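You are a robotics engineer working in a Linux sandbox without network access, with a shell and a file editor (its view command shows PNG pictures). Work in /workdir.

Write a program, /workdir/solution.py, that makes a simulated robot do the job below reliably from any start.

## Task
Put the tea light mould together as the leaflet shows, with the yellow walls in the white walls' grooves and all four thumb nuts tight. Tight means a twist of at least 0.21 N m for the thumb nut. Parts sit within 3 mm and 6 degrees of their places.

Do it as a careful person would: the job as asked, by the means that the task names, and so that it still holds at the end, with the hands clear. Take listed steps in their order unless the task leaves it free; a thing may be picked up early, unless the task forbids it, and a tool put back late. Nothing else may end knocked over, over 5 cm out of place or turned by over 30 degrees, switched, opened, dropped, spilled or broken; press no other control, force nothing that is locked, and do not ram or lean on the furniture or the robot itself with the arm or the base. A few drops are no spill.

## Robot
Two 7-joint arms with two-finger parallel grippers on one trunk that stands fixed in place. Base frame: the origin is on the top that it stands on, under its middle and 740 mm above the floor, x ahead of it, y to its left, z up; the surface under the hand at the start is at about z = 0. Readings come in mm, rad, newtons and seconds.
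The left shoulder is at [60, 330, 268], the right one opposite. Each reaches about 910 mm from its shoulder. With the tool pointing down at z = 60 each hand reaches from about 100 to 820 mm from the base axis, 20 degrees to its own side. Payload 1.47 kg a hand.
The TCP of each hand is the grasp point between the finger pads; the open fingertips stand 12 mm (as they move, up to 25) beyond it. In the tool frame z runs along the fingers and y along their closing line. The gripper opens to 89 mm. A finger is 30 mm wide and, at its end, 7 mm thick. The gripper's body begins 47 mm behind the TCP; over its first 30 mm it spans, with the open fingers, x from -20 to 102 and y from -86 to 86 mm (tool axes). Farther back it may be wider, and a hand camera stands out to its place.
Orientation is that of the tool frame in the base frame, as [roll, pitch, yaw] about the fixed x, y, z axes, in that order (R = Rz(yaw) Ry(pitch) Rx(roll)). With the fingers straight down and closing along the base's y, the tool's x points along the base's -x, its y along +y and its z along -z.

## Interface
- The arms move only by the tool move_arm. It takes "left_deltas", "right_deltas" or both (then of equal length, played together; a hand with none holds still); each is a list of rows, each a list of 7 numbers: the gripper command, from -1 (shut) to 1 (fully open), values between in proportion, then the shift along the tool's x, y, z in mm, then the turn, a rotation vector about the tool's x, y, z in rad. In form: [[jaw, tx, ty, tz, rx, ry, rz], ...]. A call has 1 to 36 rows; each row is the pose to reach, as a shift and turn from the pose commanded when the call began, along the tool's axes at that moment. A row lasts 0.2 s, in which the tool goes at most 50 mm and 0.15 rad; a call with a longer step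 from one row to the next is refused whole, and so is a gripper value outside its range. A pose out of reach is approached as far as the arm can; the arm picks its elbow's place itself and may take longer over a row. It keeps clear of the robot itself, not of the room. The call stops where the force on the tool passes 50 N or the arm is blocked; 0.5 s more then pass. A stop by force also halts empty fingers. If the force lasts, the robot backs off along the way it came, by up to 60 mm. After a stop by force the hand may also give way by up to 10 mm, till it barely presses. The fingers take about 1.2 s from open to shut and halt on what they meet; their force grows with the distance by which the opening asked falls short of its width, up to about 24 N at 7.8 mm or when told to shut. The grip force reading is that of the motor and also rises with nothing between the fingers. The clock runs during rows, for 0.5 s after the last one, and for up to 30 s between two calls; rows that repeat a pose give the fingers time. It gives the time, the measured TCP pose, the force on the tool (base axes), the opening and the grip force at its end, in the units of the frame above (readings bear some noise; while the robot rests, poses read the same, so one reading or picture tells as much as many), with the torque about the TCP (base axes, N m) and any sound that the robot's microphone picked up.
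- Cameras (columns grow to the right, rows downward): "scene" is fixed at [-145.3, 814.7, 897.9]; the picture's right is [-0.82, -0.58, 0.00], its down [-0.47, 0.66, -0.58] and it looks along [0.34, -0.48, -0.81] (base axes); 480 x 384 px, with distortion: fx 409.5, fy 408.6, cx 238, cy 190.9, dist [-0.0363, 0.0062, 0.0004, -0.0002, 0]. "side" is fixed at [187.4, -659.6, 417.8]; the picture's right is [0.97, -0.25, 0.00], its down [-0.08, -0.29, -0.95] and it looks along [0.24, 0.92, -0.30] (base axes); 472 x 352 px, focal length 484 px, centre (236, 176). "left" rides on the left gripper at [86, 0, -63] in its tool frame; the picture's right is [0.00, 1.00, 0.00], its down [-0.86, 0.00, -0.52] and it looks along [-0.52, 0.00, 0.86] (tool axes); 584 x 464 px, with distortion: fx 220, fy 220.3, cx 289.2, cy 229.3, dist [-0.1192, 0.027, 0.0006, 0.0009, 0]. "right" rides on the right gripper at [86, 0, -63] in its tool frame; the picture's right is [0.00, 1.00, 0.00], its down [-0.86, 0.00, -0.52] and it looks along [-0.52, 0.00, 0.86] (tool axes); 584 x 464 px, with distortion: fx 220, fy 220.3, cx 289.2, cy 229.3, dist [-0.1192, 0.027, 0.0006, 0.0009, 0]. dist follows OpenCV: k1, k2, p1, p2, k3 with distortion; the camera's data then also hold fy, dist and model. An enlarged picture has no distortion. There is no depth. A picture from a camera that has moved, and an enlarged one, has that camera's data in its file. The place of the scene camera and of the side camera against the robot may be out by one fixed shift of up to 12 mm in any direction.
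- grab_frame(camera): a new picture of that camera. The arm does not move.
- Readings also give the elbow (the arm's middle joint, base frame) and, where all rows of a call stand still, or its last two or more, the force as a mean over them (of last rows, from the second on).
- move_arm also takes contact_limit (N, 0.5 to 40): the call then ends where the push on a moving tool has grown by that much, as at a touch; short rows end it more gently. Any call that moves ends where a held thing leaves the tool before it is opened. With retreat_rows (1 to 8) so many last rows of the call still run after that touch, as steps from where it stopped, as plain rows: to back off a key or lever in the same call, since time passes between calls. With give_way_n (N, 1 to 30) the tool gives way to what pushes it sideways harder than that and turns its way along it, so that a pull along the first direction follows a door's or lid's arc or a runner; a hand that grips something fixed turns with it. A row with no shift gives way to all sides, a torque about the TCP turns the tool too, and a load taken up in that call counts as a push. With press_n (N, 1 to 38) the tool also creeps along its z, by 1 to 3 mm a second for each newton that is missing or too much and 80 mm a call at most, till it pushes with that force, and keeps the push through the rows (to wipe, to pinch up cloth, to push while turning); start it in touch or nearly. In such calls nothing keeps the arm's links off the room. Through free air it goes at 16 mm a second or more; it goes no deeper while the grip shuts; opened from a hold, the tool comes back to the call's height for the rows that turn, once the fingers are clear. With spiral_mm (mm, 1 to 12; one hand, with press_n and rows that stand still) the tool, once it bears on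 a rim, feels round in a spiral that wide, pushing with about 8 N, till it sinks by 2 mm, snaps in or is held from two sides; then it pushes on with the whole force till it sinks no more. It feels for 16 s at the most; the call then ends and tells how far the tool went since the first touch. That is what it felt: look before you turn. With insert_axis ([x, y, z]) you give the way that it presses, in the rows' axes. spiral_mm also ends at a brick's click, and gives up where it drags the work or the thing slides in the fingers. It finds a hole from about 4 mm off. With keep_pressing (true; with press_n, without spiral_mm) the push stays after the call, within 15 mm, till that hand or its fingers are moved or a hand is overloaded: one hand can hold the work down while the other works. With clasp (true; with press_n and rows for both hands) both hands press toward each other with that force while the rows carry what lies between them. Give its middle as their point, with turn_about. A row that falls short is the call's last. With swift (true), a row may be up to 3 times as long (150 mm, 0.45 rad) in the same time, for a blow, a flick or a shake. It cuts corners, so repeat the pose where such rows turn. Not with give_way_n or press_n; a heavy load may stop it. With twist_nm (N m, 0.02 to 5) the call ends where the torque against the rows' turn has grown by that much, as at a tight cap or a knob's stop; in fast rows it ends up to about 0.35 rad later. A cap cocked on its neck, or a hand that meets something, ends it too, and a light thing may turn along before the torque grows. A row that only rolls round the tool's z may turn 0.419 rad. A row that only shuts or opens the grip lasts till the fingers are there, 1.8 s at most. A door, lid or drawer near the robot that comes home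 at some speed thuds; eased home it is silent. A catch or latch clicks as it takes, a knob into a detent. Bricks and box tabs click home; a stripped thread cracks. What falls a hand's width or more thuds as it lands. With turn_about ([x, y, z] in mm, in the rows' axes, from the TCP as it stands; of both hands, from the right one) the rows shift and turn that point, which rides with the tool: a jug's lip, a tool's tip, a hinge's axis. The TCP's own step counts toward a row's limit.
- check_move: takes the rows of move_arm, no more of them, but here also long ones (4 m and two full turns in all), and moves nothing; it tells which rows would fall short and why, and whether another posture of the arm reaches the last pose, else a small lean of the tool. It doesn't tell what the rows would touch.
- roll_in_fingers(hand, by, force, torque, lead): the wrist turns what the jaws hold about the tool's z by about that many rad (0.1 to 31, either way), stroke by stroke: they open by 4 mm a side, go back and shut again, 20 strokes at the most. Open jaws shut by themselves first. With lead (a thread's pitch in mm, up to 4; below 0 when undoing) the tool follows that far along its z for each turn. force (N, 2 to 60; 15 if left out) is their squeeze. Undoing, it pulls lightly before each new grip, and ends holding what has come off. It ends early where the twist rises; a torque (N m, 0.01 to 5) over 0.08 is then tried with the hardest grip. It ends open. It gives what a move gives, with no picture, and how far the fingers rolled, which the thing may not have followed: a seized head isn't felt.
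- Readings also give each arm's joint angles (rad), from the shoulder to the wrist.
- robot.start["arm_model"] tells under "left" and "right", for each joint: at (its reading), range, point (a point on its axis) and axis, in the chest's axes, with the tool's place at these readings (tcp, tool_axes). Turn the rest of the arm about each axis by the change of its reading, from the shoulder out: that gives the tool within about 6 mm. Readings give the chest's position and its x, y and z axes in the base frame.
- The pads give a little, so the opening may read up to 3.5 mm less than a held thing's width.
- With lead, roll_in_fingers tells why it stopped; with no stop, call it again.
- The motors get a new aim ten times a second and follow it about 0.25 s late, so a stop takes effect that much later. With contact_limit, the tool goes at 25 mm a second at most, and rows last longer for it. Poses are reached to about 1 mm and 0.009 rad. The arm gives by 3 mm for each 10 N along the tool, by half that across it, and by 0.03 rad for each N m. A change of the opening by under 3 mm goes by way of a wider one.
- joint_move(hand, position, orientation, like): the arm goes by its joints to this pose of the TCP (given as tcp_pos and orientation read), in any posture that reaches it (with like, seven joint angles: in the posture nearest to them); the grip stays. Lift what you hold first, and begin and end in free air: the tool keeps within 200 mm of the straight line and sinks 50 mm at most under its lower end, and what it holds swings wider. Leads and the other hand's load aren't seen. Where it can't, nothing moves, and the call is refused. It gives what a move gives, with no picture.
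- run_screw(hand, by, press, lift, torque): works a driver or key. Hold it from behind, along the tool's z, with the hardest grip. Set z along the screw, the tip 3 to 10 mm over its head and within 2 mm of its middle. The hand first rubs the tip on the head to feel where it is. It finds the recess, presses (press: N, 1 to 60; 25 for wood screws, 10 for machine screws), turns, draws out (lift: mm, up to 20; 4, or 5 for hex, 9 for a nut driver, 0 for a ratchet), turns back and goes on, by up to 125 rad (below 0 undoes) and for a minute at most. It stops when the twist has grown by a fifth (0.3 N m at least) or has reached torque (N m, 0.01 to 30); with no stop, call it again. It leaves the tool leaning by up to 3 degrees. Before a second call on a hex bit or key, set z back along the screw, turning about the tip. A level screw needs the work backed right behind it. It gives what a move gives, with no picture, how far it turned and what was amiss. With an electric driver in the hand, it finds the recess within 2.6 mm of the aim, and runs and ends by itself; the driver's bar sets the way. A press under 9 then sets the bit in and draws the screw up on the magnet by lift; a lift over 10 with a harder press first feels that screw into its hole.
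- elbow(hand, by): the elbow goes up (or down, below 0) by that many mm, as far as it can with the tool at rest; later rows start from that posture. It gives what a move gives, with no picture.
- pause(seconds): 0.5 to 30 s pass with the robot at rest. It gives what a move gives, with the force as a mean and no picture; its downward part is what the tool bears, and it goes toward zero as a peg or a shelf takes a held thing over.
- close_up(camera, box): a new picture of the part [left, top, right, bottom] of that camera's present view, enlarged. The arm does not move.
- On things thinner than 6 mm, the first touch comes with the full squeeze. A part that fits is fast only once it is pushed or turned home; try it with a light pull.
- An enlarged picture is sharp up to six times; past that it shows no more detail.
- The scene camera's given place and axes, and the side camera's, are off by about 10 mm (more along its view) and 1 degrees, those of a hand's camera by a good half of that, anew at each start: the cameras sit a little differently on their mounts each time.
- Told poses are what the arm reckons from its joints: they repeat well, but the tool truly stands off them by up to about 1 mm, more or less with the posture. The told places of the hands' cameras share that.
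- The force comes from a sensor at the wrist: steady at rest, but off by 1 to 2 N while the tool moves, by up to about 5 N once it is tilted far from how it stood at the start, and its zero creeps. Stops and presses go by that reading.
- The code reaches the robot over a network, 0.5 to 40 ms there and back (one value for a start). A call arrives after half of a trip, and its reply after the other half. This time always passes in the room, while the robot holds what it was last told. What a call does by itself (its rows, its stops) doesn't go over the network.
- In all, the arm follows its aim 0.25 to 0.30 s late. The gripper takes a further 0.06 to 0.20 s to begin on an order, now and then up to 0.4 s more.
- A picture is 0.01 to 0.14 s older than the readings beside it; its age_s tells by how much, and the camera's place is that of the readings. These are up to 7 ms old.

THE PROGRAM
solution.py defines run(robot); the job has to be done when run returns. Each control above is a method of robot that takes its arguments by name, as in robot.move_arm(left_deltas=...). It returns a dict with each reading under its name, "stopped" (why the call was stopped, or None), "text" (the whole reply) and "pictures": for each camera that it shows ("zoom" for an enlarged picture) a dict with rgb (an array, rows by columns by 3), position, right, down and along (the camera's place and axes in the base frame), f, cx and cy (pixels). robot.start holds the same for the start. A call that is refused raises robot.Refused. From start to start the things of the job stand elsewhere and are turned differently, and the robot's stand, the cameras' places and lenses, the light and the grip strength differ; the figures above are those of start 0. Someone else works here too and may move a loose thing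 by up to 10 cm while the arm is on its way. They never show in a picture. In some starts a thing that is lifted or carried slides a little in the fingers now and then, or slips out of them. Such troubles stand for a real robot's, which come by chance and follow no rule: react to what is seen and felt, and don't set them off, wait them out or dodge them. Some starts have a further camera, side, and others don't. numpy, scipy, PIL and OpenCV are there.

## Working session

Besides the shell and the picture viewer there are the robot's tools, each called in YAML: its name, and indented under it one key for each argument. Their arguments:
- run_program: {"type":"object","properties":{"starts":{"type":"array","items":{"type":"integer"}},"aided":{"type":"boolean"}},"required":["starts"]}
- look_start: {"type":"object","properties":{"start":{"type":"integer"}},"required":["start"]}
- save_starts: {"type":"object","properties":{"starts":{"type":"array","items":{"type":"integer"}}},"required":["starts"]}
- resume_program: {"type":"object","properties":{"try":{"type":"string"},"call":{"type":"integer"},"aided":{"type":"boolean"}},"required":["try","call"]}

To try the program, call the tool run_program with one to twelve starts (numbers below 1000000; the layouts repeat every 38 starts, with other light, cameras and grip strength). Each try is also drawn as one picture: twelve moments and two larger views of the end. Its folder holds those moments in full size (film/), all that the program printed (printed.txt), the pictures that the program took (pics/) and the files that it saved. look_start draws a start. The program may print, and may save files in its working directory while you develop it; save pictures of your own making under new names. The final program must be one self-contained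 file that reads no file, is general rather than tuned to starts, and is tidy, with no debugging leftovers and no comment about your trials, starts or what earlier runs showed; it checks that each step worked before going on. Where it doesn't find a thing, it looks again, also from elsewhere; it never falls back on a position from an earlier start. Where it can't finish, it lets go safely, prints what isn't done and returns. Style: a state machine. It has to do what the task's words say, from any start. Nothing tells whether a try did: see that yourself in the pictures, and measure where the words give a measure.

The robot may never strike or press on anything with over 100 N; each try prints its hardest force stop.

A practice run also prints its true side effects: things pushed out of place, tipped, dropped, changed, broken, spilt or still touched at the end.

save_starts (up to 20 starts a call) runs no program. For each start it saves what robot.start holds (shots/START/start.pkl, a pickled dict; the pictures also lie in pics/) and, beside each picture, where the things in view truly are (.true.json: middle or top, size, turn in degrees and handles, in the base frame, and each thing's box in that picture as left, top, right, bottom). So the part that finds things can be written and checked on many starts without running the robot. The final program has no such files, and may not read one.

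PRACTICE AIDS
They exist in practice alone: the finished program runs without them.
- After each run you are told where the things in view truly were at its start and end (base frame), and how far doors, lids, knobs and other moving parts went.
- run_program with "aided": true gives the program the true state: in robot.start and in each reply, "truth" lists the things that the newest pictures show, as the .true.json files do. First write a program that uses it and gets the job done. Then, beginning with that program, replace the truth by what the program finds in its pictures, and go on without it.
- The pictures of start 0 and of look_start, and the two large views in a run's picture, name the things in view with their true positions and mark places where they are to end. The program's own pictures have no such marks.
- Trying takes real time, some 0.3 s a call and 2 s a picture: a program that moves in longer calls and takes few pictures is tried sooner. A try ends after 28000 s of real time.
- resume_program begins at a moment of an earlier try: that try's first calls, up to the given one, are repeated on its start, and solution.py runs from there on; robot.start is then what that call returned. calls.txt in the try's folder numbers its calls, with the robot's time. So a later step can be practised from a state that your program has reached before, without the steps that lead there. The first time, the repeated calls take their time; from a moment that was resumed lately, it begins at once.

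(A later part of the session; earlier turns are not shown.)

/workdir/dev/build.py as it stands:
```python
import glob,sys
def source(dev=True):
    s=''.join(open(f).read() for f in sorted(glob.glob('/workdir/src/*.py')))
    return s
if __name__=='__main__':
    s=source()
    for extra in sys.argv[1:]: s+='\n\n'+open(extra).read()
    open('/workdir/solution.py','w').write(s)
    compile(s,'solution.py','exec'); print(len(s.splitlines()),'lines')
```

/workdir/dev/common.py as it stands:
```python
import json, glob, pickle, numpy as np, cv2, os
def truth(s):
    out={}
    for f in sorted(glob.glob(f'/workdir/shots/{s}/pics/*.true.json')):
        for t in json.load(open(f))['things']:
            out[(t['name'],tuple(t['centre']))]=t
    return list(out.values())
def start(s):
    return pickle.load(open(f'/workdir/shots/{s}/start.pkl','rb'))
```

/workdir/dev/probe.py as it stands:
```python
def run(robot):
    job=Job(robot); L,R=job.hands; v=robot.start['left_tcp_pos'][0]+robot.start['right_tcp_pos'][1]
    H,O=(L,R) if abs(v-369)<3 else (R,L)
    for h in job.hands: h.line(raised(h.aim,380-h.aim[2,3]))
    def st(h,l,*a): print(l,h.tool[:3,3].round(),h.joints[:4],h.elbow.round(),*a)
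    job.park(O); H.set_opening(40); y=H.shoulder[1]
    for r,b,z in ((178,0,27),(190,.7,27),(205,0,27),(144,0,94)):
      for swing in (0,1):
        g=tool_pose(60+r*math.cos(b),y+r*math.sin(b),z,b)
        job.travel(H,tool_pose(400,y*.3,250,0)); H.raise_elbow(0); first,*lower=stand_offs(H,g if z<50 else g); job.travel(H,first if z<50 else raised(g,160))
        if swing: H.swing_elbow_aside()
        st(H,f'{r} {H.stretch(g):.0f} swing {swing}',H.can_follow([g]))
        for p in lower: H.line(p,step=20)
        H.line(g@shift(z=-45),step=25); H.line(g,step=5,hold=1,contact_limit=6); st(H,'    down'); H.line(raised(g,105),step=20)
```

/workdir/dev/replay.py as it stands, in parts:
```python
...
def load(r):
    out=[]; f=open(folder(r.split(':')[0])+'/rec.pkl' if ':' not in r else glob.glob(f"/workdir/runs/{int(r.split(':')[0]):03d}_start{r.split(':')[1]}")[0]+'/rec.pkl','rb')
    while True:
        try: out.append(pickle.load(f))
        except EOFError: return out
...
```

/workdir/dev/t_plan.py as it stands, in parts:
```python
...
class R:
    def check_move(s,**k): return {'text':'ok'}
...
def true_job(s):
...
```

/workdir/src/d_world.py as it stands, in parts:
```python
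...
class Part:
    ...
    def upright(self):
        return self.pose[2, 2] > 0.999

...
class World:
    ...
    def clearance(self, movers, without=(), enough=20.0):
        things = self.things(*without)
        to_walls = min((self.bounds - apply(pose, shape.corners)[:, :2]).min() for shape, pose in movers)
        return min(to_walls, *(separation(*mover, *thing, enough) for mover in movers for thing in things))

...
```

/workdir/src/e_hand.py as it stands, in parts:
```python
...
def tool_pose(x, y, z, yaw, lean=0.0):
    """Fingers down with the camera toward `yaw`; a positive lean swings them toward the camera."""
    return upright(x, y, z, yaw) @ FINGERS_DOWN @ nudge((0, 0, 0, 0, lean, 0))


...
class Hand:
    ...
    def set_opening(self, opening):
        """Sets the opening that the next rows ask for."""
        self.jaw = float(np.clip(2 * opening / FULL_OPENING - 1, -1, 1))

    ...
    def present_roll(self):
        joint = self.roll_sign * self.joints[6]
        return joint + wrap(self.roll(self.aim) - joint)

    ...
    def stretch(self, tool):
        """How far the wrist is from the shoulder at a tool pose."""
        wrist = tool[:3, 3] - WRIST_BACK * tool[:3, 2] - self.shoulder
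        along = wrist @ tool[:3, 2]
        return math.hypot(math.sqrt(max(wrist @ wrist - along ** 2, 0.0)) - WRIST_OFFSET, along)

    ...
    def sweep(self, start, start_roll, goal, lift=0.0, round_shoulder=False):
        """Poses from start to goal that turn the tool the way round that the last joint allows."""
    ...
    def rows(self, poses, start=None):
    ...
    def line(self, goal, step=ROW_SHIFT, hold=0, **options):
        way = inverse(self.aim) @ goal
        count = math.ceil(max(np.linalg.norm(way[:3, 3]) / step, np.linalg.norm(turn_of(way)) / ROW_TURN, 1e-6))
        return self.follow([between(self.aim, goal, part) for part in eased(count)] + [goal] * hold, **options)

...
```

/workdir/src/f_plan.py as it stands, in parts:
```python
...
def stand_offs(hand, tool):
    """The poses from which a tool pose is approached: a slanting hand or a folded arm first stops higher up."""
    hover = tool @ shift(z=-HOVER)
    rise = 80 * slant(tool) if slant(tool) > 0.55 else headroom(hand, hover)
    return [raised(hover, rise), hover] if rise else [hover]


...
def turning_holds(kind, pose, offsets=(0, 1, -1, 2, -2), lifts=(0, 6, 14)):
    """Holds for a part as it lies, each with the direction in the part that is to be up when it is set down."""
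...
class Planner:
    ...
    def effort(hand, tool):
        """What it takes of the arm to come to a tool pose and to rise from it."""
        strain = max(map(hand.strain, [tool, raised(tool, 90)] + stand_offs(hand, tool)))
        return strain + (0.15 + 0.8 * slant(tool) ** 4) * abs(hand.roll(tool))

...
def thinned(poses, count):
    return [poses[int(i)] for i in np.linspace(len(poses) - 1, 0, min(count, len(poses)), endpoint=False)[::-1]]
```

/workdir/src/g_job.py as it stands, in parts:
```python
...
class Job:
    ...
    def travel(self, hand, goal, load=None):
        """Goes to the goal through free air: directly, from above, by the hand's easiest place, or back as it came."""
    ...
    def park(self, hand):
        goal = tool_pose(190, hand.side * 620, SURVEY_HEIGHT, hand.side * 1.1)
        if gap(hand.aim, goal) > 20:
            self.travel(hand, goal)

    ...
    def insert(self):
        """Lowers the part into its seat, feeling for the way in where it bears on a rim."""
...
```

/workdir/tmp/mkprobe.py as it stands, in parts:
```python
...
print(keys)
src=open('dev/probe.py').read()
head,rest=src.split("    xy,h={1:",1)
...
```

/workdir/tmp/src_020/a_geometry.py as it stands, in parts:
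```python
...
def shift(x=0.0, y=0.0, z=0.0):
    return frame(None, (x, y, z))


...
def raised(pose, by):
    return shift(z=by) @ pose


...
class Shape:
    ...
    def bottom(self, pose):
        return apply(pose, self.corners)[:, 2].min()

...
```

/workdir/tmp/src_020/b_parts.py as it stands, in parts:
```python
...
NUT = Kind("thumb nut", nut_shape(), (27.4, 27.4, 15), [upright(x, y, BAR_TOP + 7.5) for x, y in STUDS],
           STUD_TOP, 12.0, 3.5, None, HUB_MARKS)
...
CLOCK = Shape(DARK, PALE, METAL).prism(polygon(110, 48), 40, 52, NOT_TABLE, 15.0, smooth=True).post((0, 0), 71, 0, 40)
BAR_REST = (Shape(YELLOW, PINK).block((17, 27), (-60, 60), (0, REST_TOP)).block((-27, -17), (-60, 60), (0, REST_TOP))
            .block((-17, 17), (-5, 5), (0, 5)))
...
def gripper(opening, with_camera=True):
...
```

```bash
cd /workdir && python3 dev/replay.py 27:98 444 492 | cut -c1-230 | awk 'NR%4==0'; python3 dev/replay.py 27:98 570 579 | cut -c1-250;  python3 dev/replay.py 27:98 612 626 | cut -c1-250; python3 dev/replay.py 27:98 836 849 | cut -c1-250; python3 - <<'E'
import sys; sys.path.insert(0,'/workdir/dev')
import replay
c=replay.load('27:98')
for n in (574,575,621,622,842,843,844,845):
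    r=c[n][2]; print(n,c[n][0],r.get('right_joint angles'),r.get('right_elbow'),r.get('right_orientation'))
E
```

```text
448 check_move right hand would fall short: row 10, 11, 12 (row 10: the arm would meet the robot's body; short by 48.0 mm and 0.0 rad; no clear posture reaches the last pose from here)
452 check_move right hand would fall short: row 12, 13, 14 (row 12: the arm would meet the robot's body; short by 64.0 mm and 0.0 rad; no clear posture reaches the last pose from here)
456 check_move right hand would fall short: row 13, 14, 15 (row 13: the arm would meet the robot's body; short by 34.0 mm and 0.0 rad; no clear posture reaches the last pose from here)
460 check_move right hand would fall short: row 10, 11, 12 (row 10: the arm would meet the robot's body; short by 55.0 mm and 0.0 rad; no clear posture reaches the last pose from here)
464 check_move right hand would fall short: row 13, 14, 15 (row 13: the arm would meet the robot's body; short by 46.0 mm and 0.0 rad; no clear posture reaches the last pose from here)
468 check_move right hand would fall short: row 13, 14, 15 (row 13: the arm would meet the robot's body; short by 39.0 mm and 0.0 rad; no clear posture reaches the last pose from here)
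472 check_move right hand would fall short: row 12, 13, 14 (row 12: the arm would meet the robot's body; short by 49.0 mm and 0.0 rad; no clear posture reaches the last pose from here)
476 check_move right hand would fall short: row 13, 14, 15 (row 13: the arm would meet the robot's body; short by 30.0 mm and 0.0 rad; no clear posture reaches the last pose from here)
480 check_move right hand would fall short: row 12, 13, 14 (row 12: the arm would meet the robot's body; short by 40.0 mm and 0.0 rad; no clear posture reaches the last pose from here; it does with the tool turned b
484 check_move right hand would fall short: row 13, 14, 15 (row 13: the arm would meet the robot's body; short by 50.0 mm and 0.0 rad; no clear posture reaches the last pose from here)
488 check_move right hand would fall short: row 13, 14, 15 (row 13: the arm would meet the robot's body; short by 39.0 mm and 0.0 rad; no clear posture reaches the last pose from here)
571 check_move right hand would fall short: row 28, 29, 30 (row 28: joint 1, 5 at its end (1 is at the shoulder); short by 21.0 mm and 0.175 rad; another posture of the arm reaches the last pose)
575 move_ r 10  t718 [231.2, -329.6, 143.1] w 31.2 F [0.2, -0.7, -0.1] T [0.09, 0.08, -0.14] 
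576 check_move right hand would fall short: row 1 (row 1: the arm would meet the robot's body; short by 31.0 mm and 0.0 rad; no clear posture reaches the last pose from here)
577 pause r  {'seconds': 0.5} t719 [231.0, -329.7, 143.1] w 31.2 F [0.1, -0.8, -0.2] T [0.1, 0.1, -0.15] 
578 move_ r 6  t721 [230.7, -329.7, 193.6] w 31.2 F [0.2, -0.5, -0.3] T [0.07, 0.11, -0.11] 
579 move_ r 1  t722 [230.8, -329.7, 193.5] w 8.0 F [0.1, -0.6, -0.1] T [0.09, 0.07, -0.12] 
612 check_move right hand would fall short: row 4, 5, 6, 7, 8, 9, 10, 11, 12, 13, 14, 15 (row 4: joint 2, 4 at its end (1 is at the shoulder); short by 4.0 mm and 0.087 rad; another posture of the arm reaches the la
613 check_move right hand would fall short: row 4, 5, 6, 7, 8, 9, 10, 11, 15 (row 4: joint 2, 4 at its end (1 is at the shoulder); short by 2.0 mm and 0.052 rad; another posture of the arm reaches the last pose)
614 check_move right hand would fall short: row 5, 6, 7, 8, 9 (row 5: joint 2, 4 at its end (1 is at the shoulder); short by 11.0 mm and 0.332 rad; another posture of the arm reaches the last pose)
615 check_move right hand would fall short: row 4, 5, 6, 7, 8, 9, 10, 11 (row 4: joint 2, 4 at its end (1 is at the shoulder); short by 2.0 mm and 0.052 rad; another posture of the arm reaches the last pose)
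616 check_move right hand would fall short: row 4, 5, 6, 7, 8, 9, 10, 11, 12, 13, 14, 15 (row 4: joint 2, 4 at its end (1 is at the shoulder); short by 5.0 mm and 0.14 rad; another posture of the arm reaches the las
617 check_move right hand would fall short: row 4, 5, 6, 7, 8, 9, 10, 11, 15 (row 4: joint 2, 4 at its end (1 is at the shoulder); short by 3.0 mm and 0.052 rad; another posture of the arm reaches the last pose)
618 check_move right hand would fall short: row 14 (row 14: the arm would meet the robot's body; short by 90.0 mm and 0.0 rad; another posture of the arm reaches the last pose)
622 move_ r 26  t772 [145.8, -440.5, 113.0] w 43.2 F [0.0, -0.4, 0.2] T [0.01, -0.01, 0.0] 
623 check_move right hand would fall short: row 1 (row 1: the arm would meet the robot's body; short by 31.0 mm and 0.0 rad; no clear posture reaches the last pose from here)
624 pause r  {'seconds': 0.5} t772 [145.9, -440.6, 113.1] w 43.2 F [-0.2, -0.1, 0.1] T [-0.02, -0.03, -0.02] 
625 move_ r 6  t774 [145.8, -441.3, 163.5] w 43.2 F [0.1, -0.6, -0.3] T [0.07, 0.0, -0.01] 
626 move_ r 1  t776 [145.7, -441.3, 163.5] w 8.5 F [0.0, -0.5, -0.1] T [0.05, -0.01, -0.01] 
836 check_move right hand would fall short: row 4, 5, 6, 7, 8, 9, 10, 11, 12, 13, 14, 15 (row 4: joint 2, 4 at its end (1 is at the shoulder); short by 4.0 mm and 0.087 rad; another posture of the arm reaches the la
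837 check_move right hand would fall short: row 4, 5, 6, 7, 8, 9, 10, 11, 15 (row 4: joint 2, 4 at its end (1 is at the shoulder); short by 4.0 mm and 0.105 rad; another posture of the arm reaches the last pose)
838 check_move right hand would fall short: row 4, 5, 6, 7, 8, 9, 10, 11, 12, 13, 14, 15 (row 4: joint 2, 4 at its end (1 is at the shoulder); short by 5.0 mm and 0.14 rad; another posture of the arm reaches the las
839 check_move right hand would fall short: row 12, 13, 14 (row 12: the arm would meet the robot's body; short by 10.0 mm and 0.0 rad; another posture of the arm reaches the last pose)
843 move_ r 12  t999 [192.2, -363.8, 117.5] w 44.0 F [0.0, -0.6, -0.1] T [0.1, 0.01, -0.06] 
844 elbow r  {'by': 0.51468546001297} t1000 [192.2, -363.9, 117.6] w 44.0 F [-0.1, -0.7, 0.0] T [0.13, 0.0, -0.07] 
845 elbow r  {'by': -75.0} t1001 [191.9, -364.0, 118.2] w 44.0 F [-0.2, -0.7, -0.2] T [0.11, 0.0, -0.07] 
846 check_move right hand would fall short: row 1 (row 1: the arm would meet the robot's body; short by 43.0 mm and 0.0 rad; no clear posture reaches the last pose from here)
847 pause r  {'seconds': 0.5} t1002 [191.9, -364.1, 118.3] w 44.0 F [-0.1, -0.8, -0.2] T [0.13, 0.02, -0.07] 
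848 move_ r 6  t1004 [191.8, -364.3, 168.4] w 44.0 F [0.0, -0.8, -0.2] T [0.12, 0.02, -0.09] 
849 move_ r 1  t1006 [191.8, -364.3, 168.3] w 7.5 F [-0.1, -0.8, -0.3] T [0.12, 0.03, -0.09] 
574 check_move None None None
575 move_arm [-0.628, 0.077, 0.925, 2.449, -0.227, 1.695, 3.053] [128.0, -328.0, 558.1] [3.14, -1.051, -2.618]
621 check_move None None None
622 move_arm [-0.517, -0.768, -0.754, 2.911, -0.223, 1.33, 0.681] [-110.9, -274.1, 504.9] [-3.14, 0.527, -1.565]
842 check_move None None None
843 move_arm [0.016, -0.791, -0.051, 2.986, -0.166, 1.325, -0.262] [-111.1, -335.1, 511.0] [3.141, 0.394, 0.321]
844 elbow [0.016, -0.792, -0.051, 2.988, -0.168, 1.325, -0.264] [-112.0, -335.1, 510.9] [3.141, 0.392, 0.323]
845 elbow [0.759, -1.073, -0.819, 2.936, -0.646, 1.597, 0.26] [-87.9, -522.9, 439.1] [-3.14, 0.392, 0.321]
```

```bash
cd /workdir && cat > tmp/mk22.py <<'E'
import sys; sys.path.insert(0,'dev')
from common import *; from S import *
from t_plan import true_job,lean
job=true_job(22); w=job.world; P=job.planner; R=job.hands[1]
if not any(s is CLOCK for s,_ in w.scenery): w.scenery.append((CLOCK,shift(286,-500)))
nut=[p for p in w.parts if p.kind is NUT and p.pose[1,3]<-370][0]; w.parts=[nut]; w.rest=[(BAR_REST,upright(307,-284,0,math.radians(-81+90)))] if not w.rest else w.rest
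out=[]; hs=turning_holds(NUT,nut.pose); print(len(hs)); t0=time=0
for hold,up in hs:
    if up[2]<.9: continue
    tool=nut.pose@hold.tool
    if R.stretch(tool)<100: continue
    room=w.clearance([(gripper(33),tool@shift(z=-b)) for b in (0,30,60,95)],[nut],8)
    if room>.7 and gripper(27).bottom(tool)>.5: out.append((tool.round(4).tolist(),round(room,1),round(hold.price,1),min(99,round(P.effort(R,tool),1))))
print(len(out))
open('dev/probe.py','w').write('C='+repr(out).replace('np.float64','')+'''
def run(robot):
    import pickle
    job=Job(robot); L,R=job.hands
    for h in job.hands: h.line(raised(h.aim,380-h.aim[2,3]))
    job.park(L); job.travel(R,tool_pose(300,-330,300,0)); out=[]
    for c in C:
        tool=np.array(c[0]); tool[:3,:3]=Rotation.from_matrix(tool[:3,:3]).as_matrix(); first,*lower=stand_offs(R,tool)
        way=thinned(R.sweep(R.aim,R.present_roll(),first,round_shoulder=True),8)+lower+[tool]; res=[]
        for o in (8,27,31,35,43):
            R.set_opening(o); t=robot.check_move(right_deltas=R.rows(way+[raised(tool,3)@shift(z=-50)]))['text']; res.append(t)
            if 'fall short' in t: break
        out.append((c,len(way),res))
    pickle.dump(out,open('probe.pkl','wb'))
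''')
E
python3 tmp/mk22.py && python3 dev/build.py dev/probe.py
```

```text
5424
114
2455 lines
```

```bash
cd /workdir && ls && wc -l src/*.py && ls dev runs | head -120
```

```text
dev
pics
runs
shots
solution.py
src
start0
tmp
    22 src/0_head.py
   251 src/a_geometry.py
   163 src/b_parts.py
   445 src/c_vision.py
   379 src/d_world.py
   289 src/e_hand.py
   356 src/f_plan.py
   534 src/g_job.py
  2439 total
dev:
S.py
_state.py
abort.py
at.py
build.py
cols.py
colstat.py
common.py
dimfit.py
dims.py
drop.py
ed.py
fk.py
lib0.py
loose.py
maps.py
mkresume.py
mksnap.py
mont.py
ov.py
probe.py
probe2.py
prof.py
quick.py
rec.py
rect.py
replay.py
snap.py
t_fall.py
t_nut.py
t_nut2.py
t_plan.py
t_search.py
t_start.py
t_survey.py
tr.py
trace.py
views.py

runs:
003_start0
004_start0
005_start1
005_start4
006_start15
007_start20
008_start20
009_start0
009_start20
009_start3
010_start20
010_start21
010_start3
011_start21
011_start28
012_start21
013_start21
014_start1
014_start15
014_start22
014_start31
014_start5
014_start8
015_start22
016_start39
016_start44
016_start47
016_start50
016_start53
016_start55
016_start60
016_start63
016_start69
016_start70
016_start73
016_start74
020_start47
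020_start60
020_start61
020_start65
020_start70
020_start71
020_start73
020_start82
020_start88
020_start91
020_start96
020_start98
021_start0
021_start1
021_start12
021_start2
021_start3
021_start4
021_start5
021_start6
022_start0
022_start1
022_start12
022_start2
022_start3
022_start4
023_start12
024_start12
025_start12
026_start2
026_start3
027_start109
027_start40
027_start41
027_start54
027_start68
027_start70
027_start75
027_start76
027_start88
027_start96
027_start98
027_start99
```

run_program:
  starts: [98]

```text
start 98: the program ran to its end; ended at 18 s after 120 calls; force stops 0; side effects: none; picture: runs/028_start98/film.png
truly, at the start (base frame, mm): mould plate middle [247.0, 6.0, 39.0], turned -85.0 degrees; mould core middle [64.0, -117.0, 10.0], turned -86.0 degrees; long mould wall middle [294.0, 254.0, 20.0], turned -171.0 degrees; short mould wall middle [338.0, 185.0, 20.0], turned 85.0 degrees; clamp bar middle [301.0, -247.0, 16.0], turned -81.0 degrees; mould core middle [399.0, 61.0, 10.0], turned 22.0 degrees; long mould wall middle [486.0, 336.0, 20.0], turned 15.0 degrees; short mould wall middle [441.0, 183.0, 20.0], turned 24.0 degrees; clamp bar middle [313.0, -320.0, 16.0], turned -81.0 degrees; thumb nut middle [155.0, -213.0, 8.0], turned -132.0 degrees; thumb nut middle [326.0, -171.0, 8.0], turned -175.0 degrees; thumb nut middle [146.0, -380.0, 8.0], turned 60.0 degrees; thumb nut middle [535.0, -275.0, 8.0], turned 6.0 degrees; mould leaflet middle [576.0, 5.0, 133.0], turned -91.0 degrees; clamp bar rest middle [307.0, -284.0, 6.0], turned -81.0 degrees
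truly, at the end (base frame, mm): mould plate middle [247.0, 6.0, 39.0], turned -85.0 degrees; mould core middle [64.0, -117.0, 10.0], turned -86.0 degrees; long mould wall middle [294.0, 254.0, 20.0], turned -171.0 degrees; short mould wall middle [338.0, 185.0, 20.0], turned 85.0 degrees; clamp bar middle [301.0, -247.0, 16.0], turned -81.0 degrees; mould core middle [399.0, 61.0, 10.0], turned 22.0 degrees; long mould wall middle [486.0, 336.0, 20.0], turned 15.0 degrees; short mould wall middle [441.0, 183.0, 20.0], turned 24.0 degrees; clamp bar middle [313.0, -320.0, 16.0], turned -81.0 degrees; thumb nut middle [155.0, -213.0, 8.0], turned -132.0 degrees; thumb nut middle [326.0, -171.0, 8.0], turned -175.0 degrees; thumb nut middle [146.0, -380.0, 8.0], turned 60.0 degrees; thumb nut middle [535.0, -275.0, 8.0], turned 6.0 degrees; clamp bar rest middle [307.0, -284.0, 6.0], turned -81.0 degrees; resin clock face middle [286.0, -500.0, 46.0], turned -65.0 degrees
```

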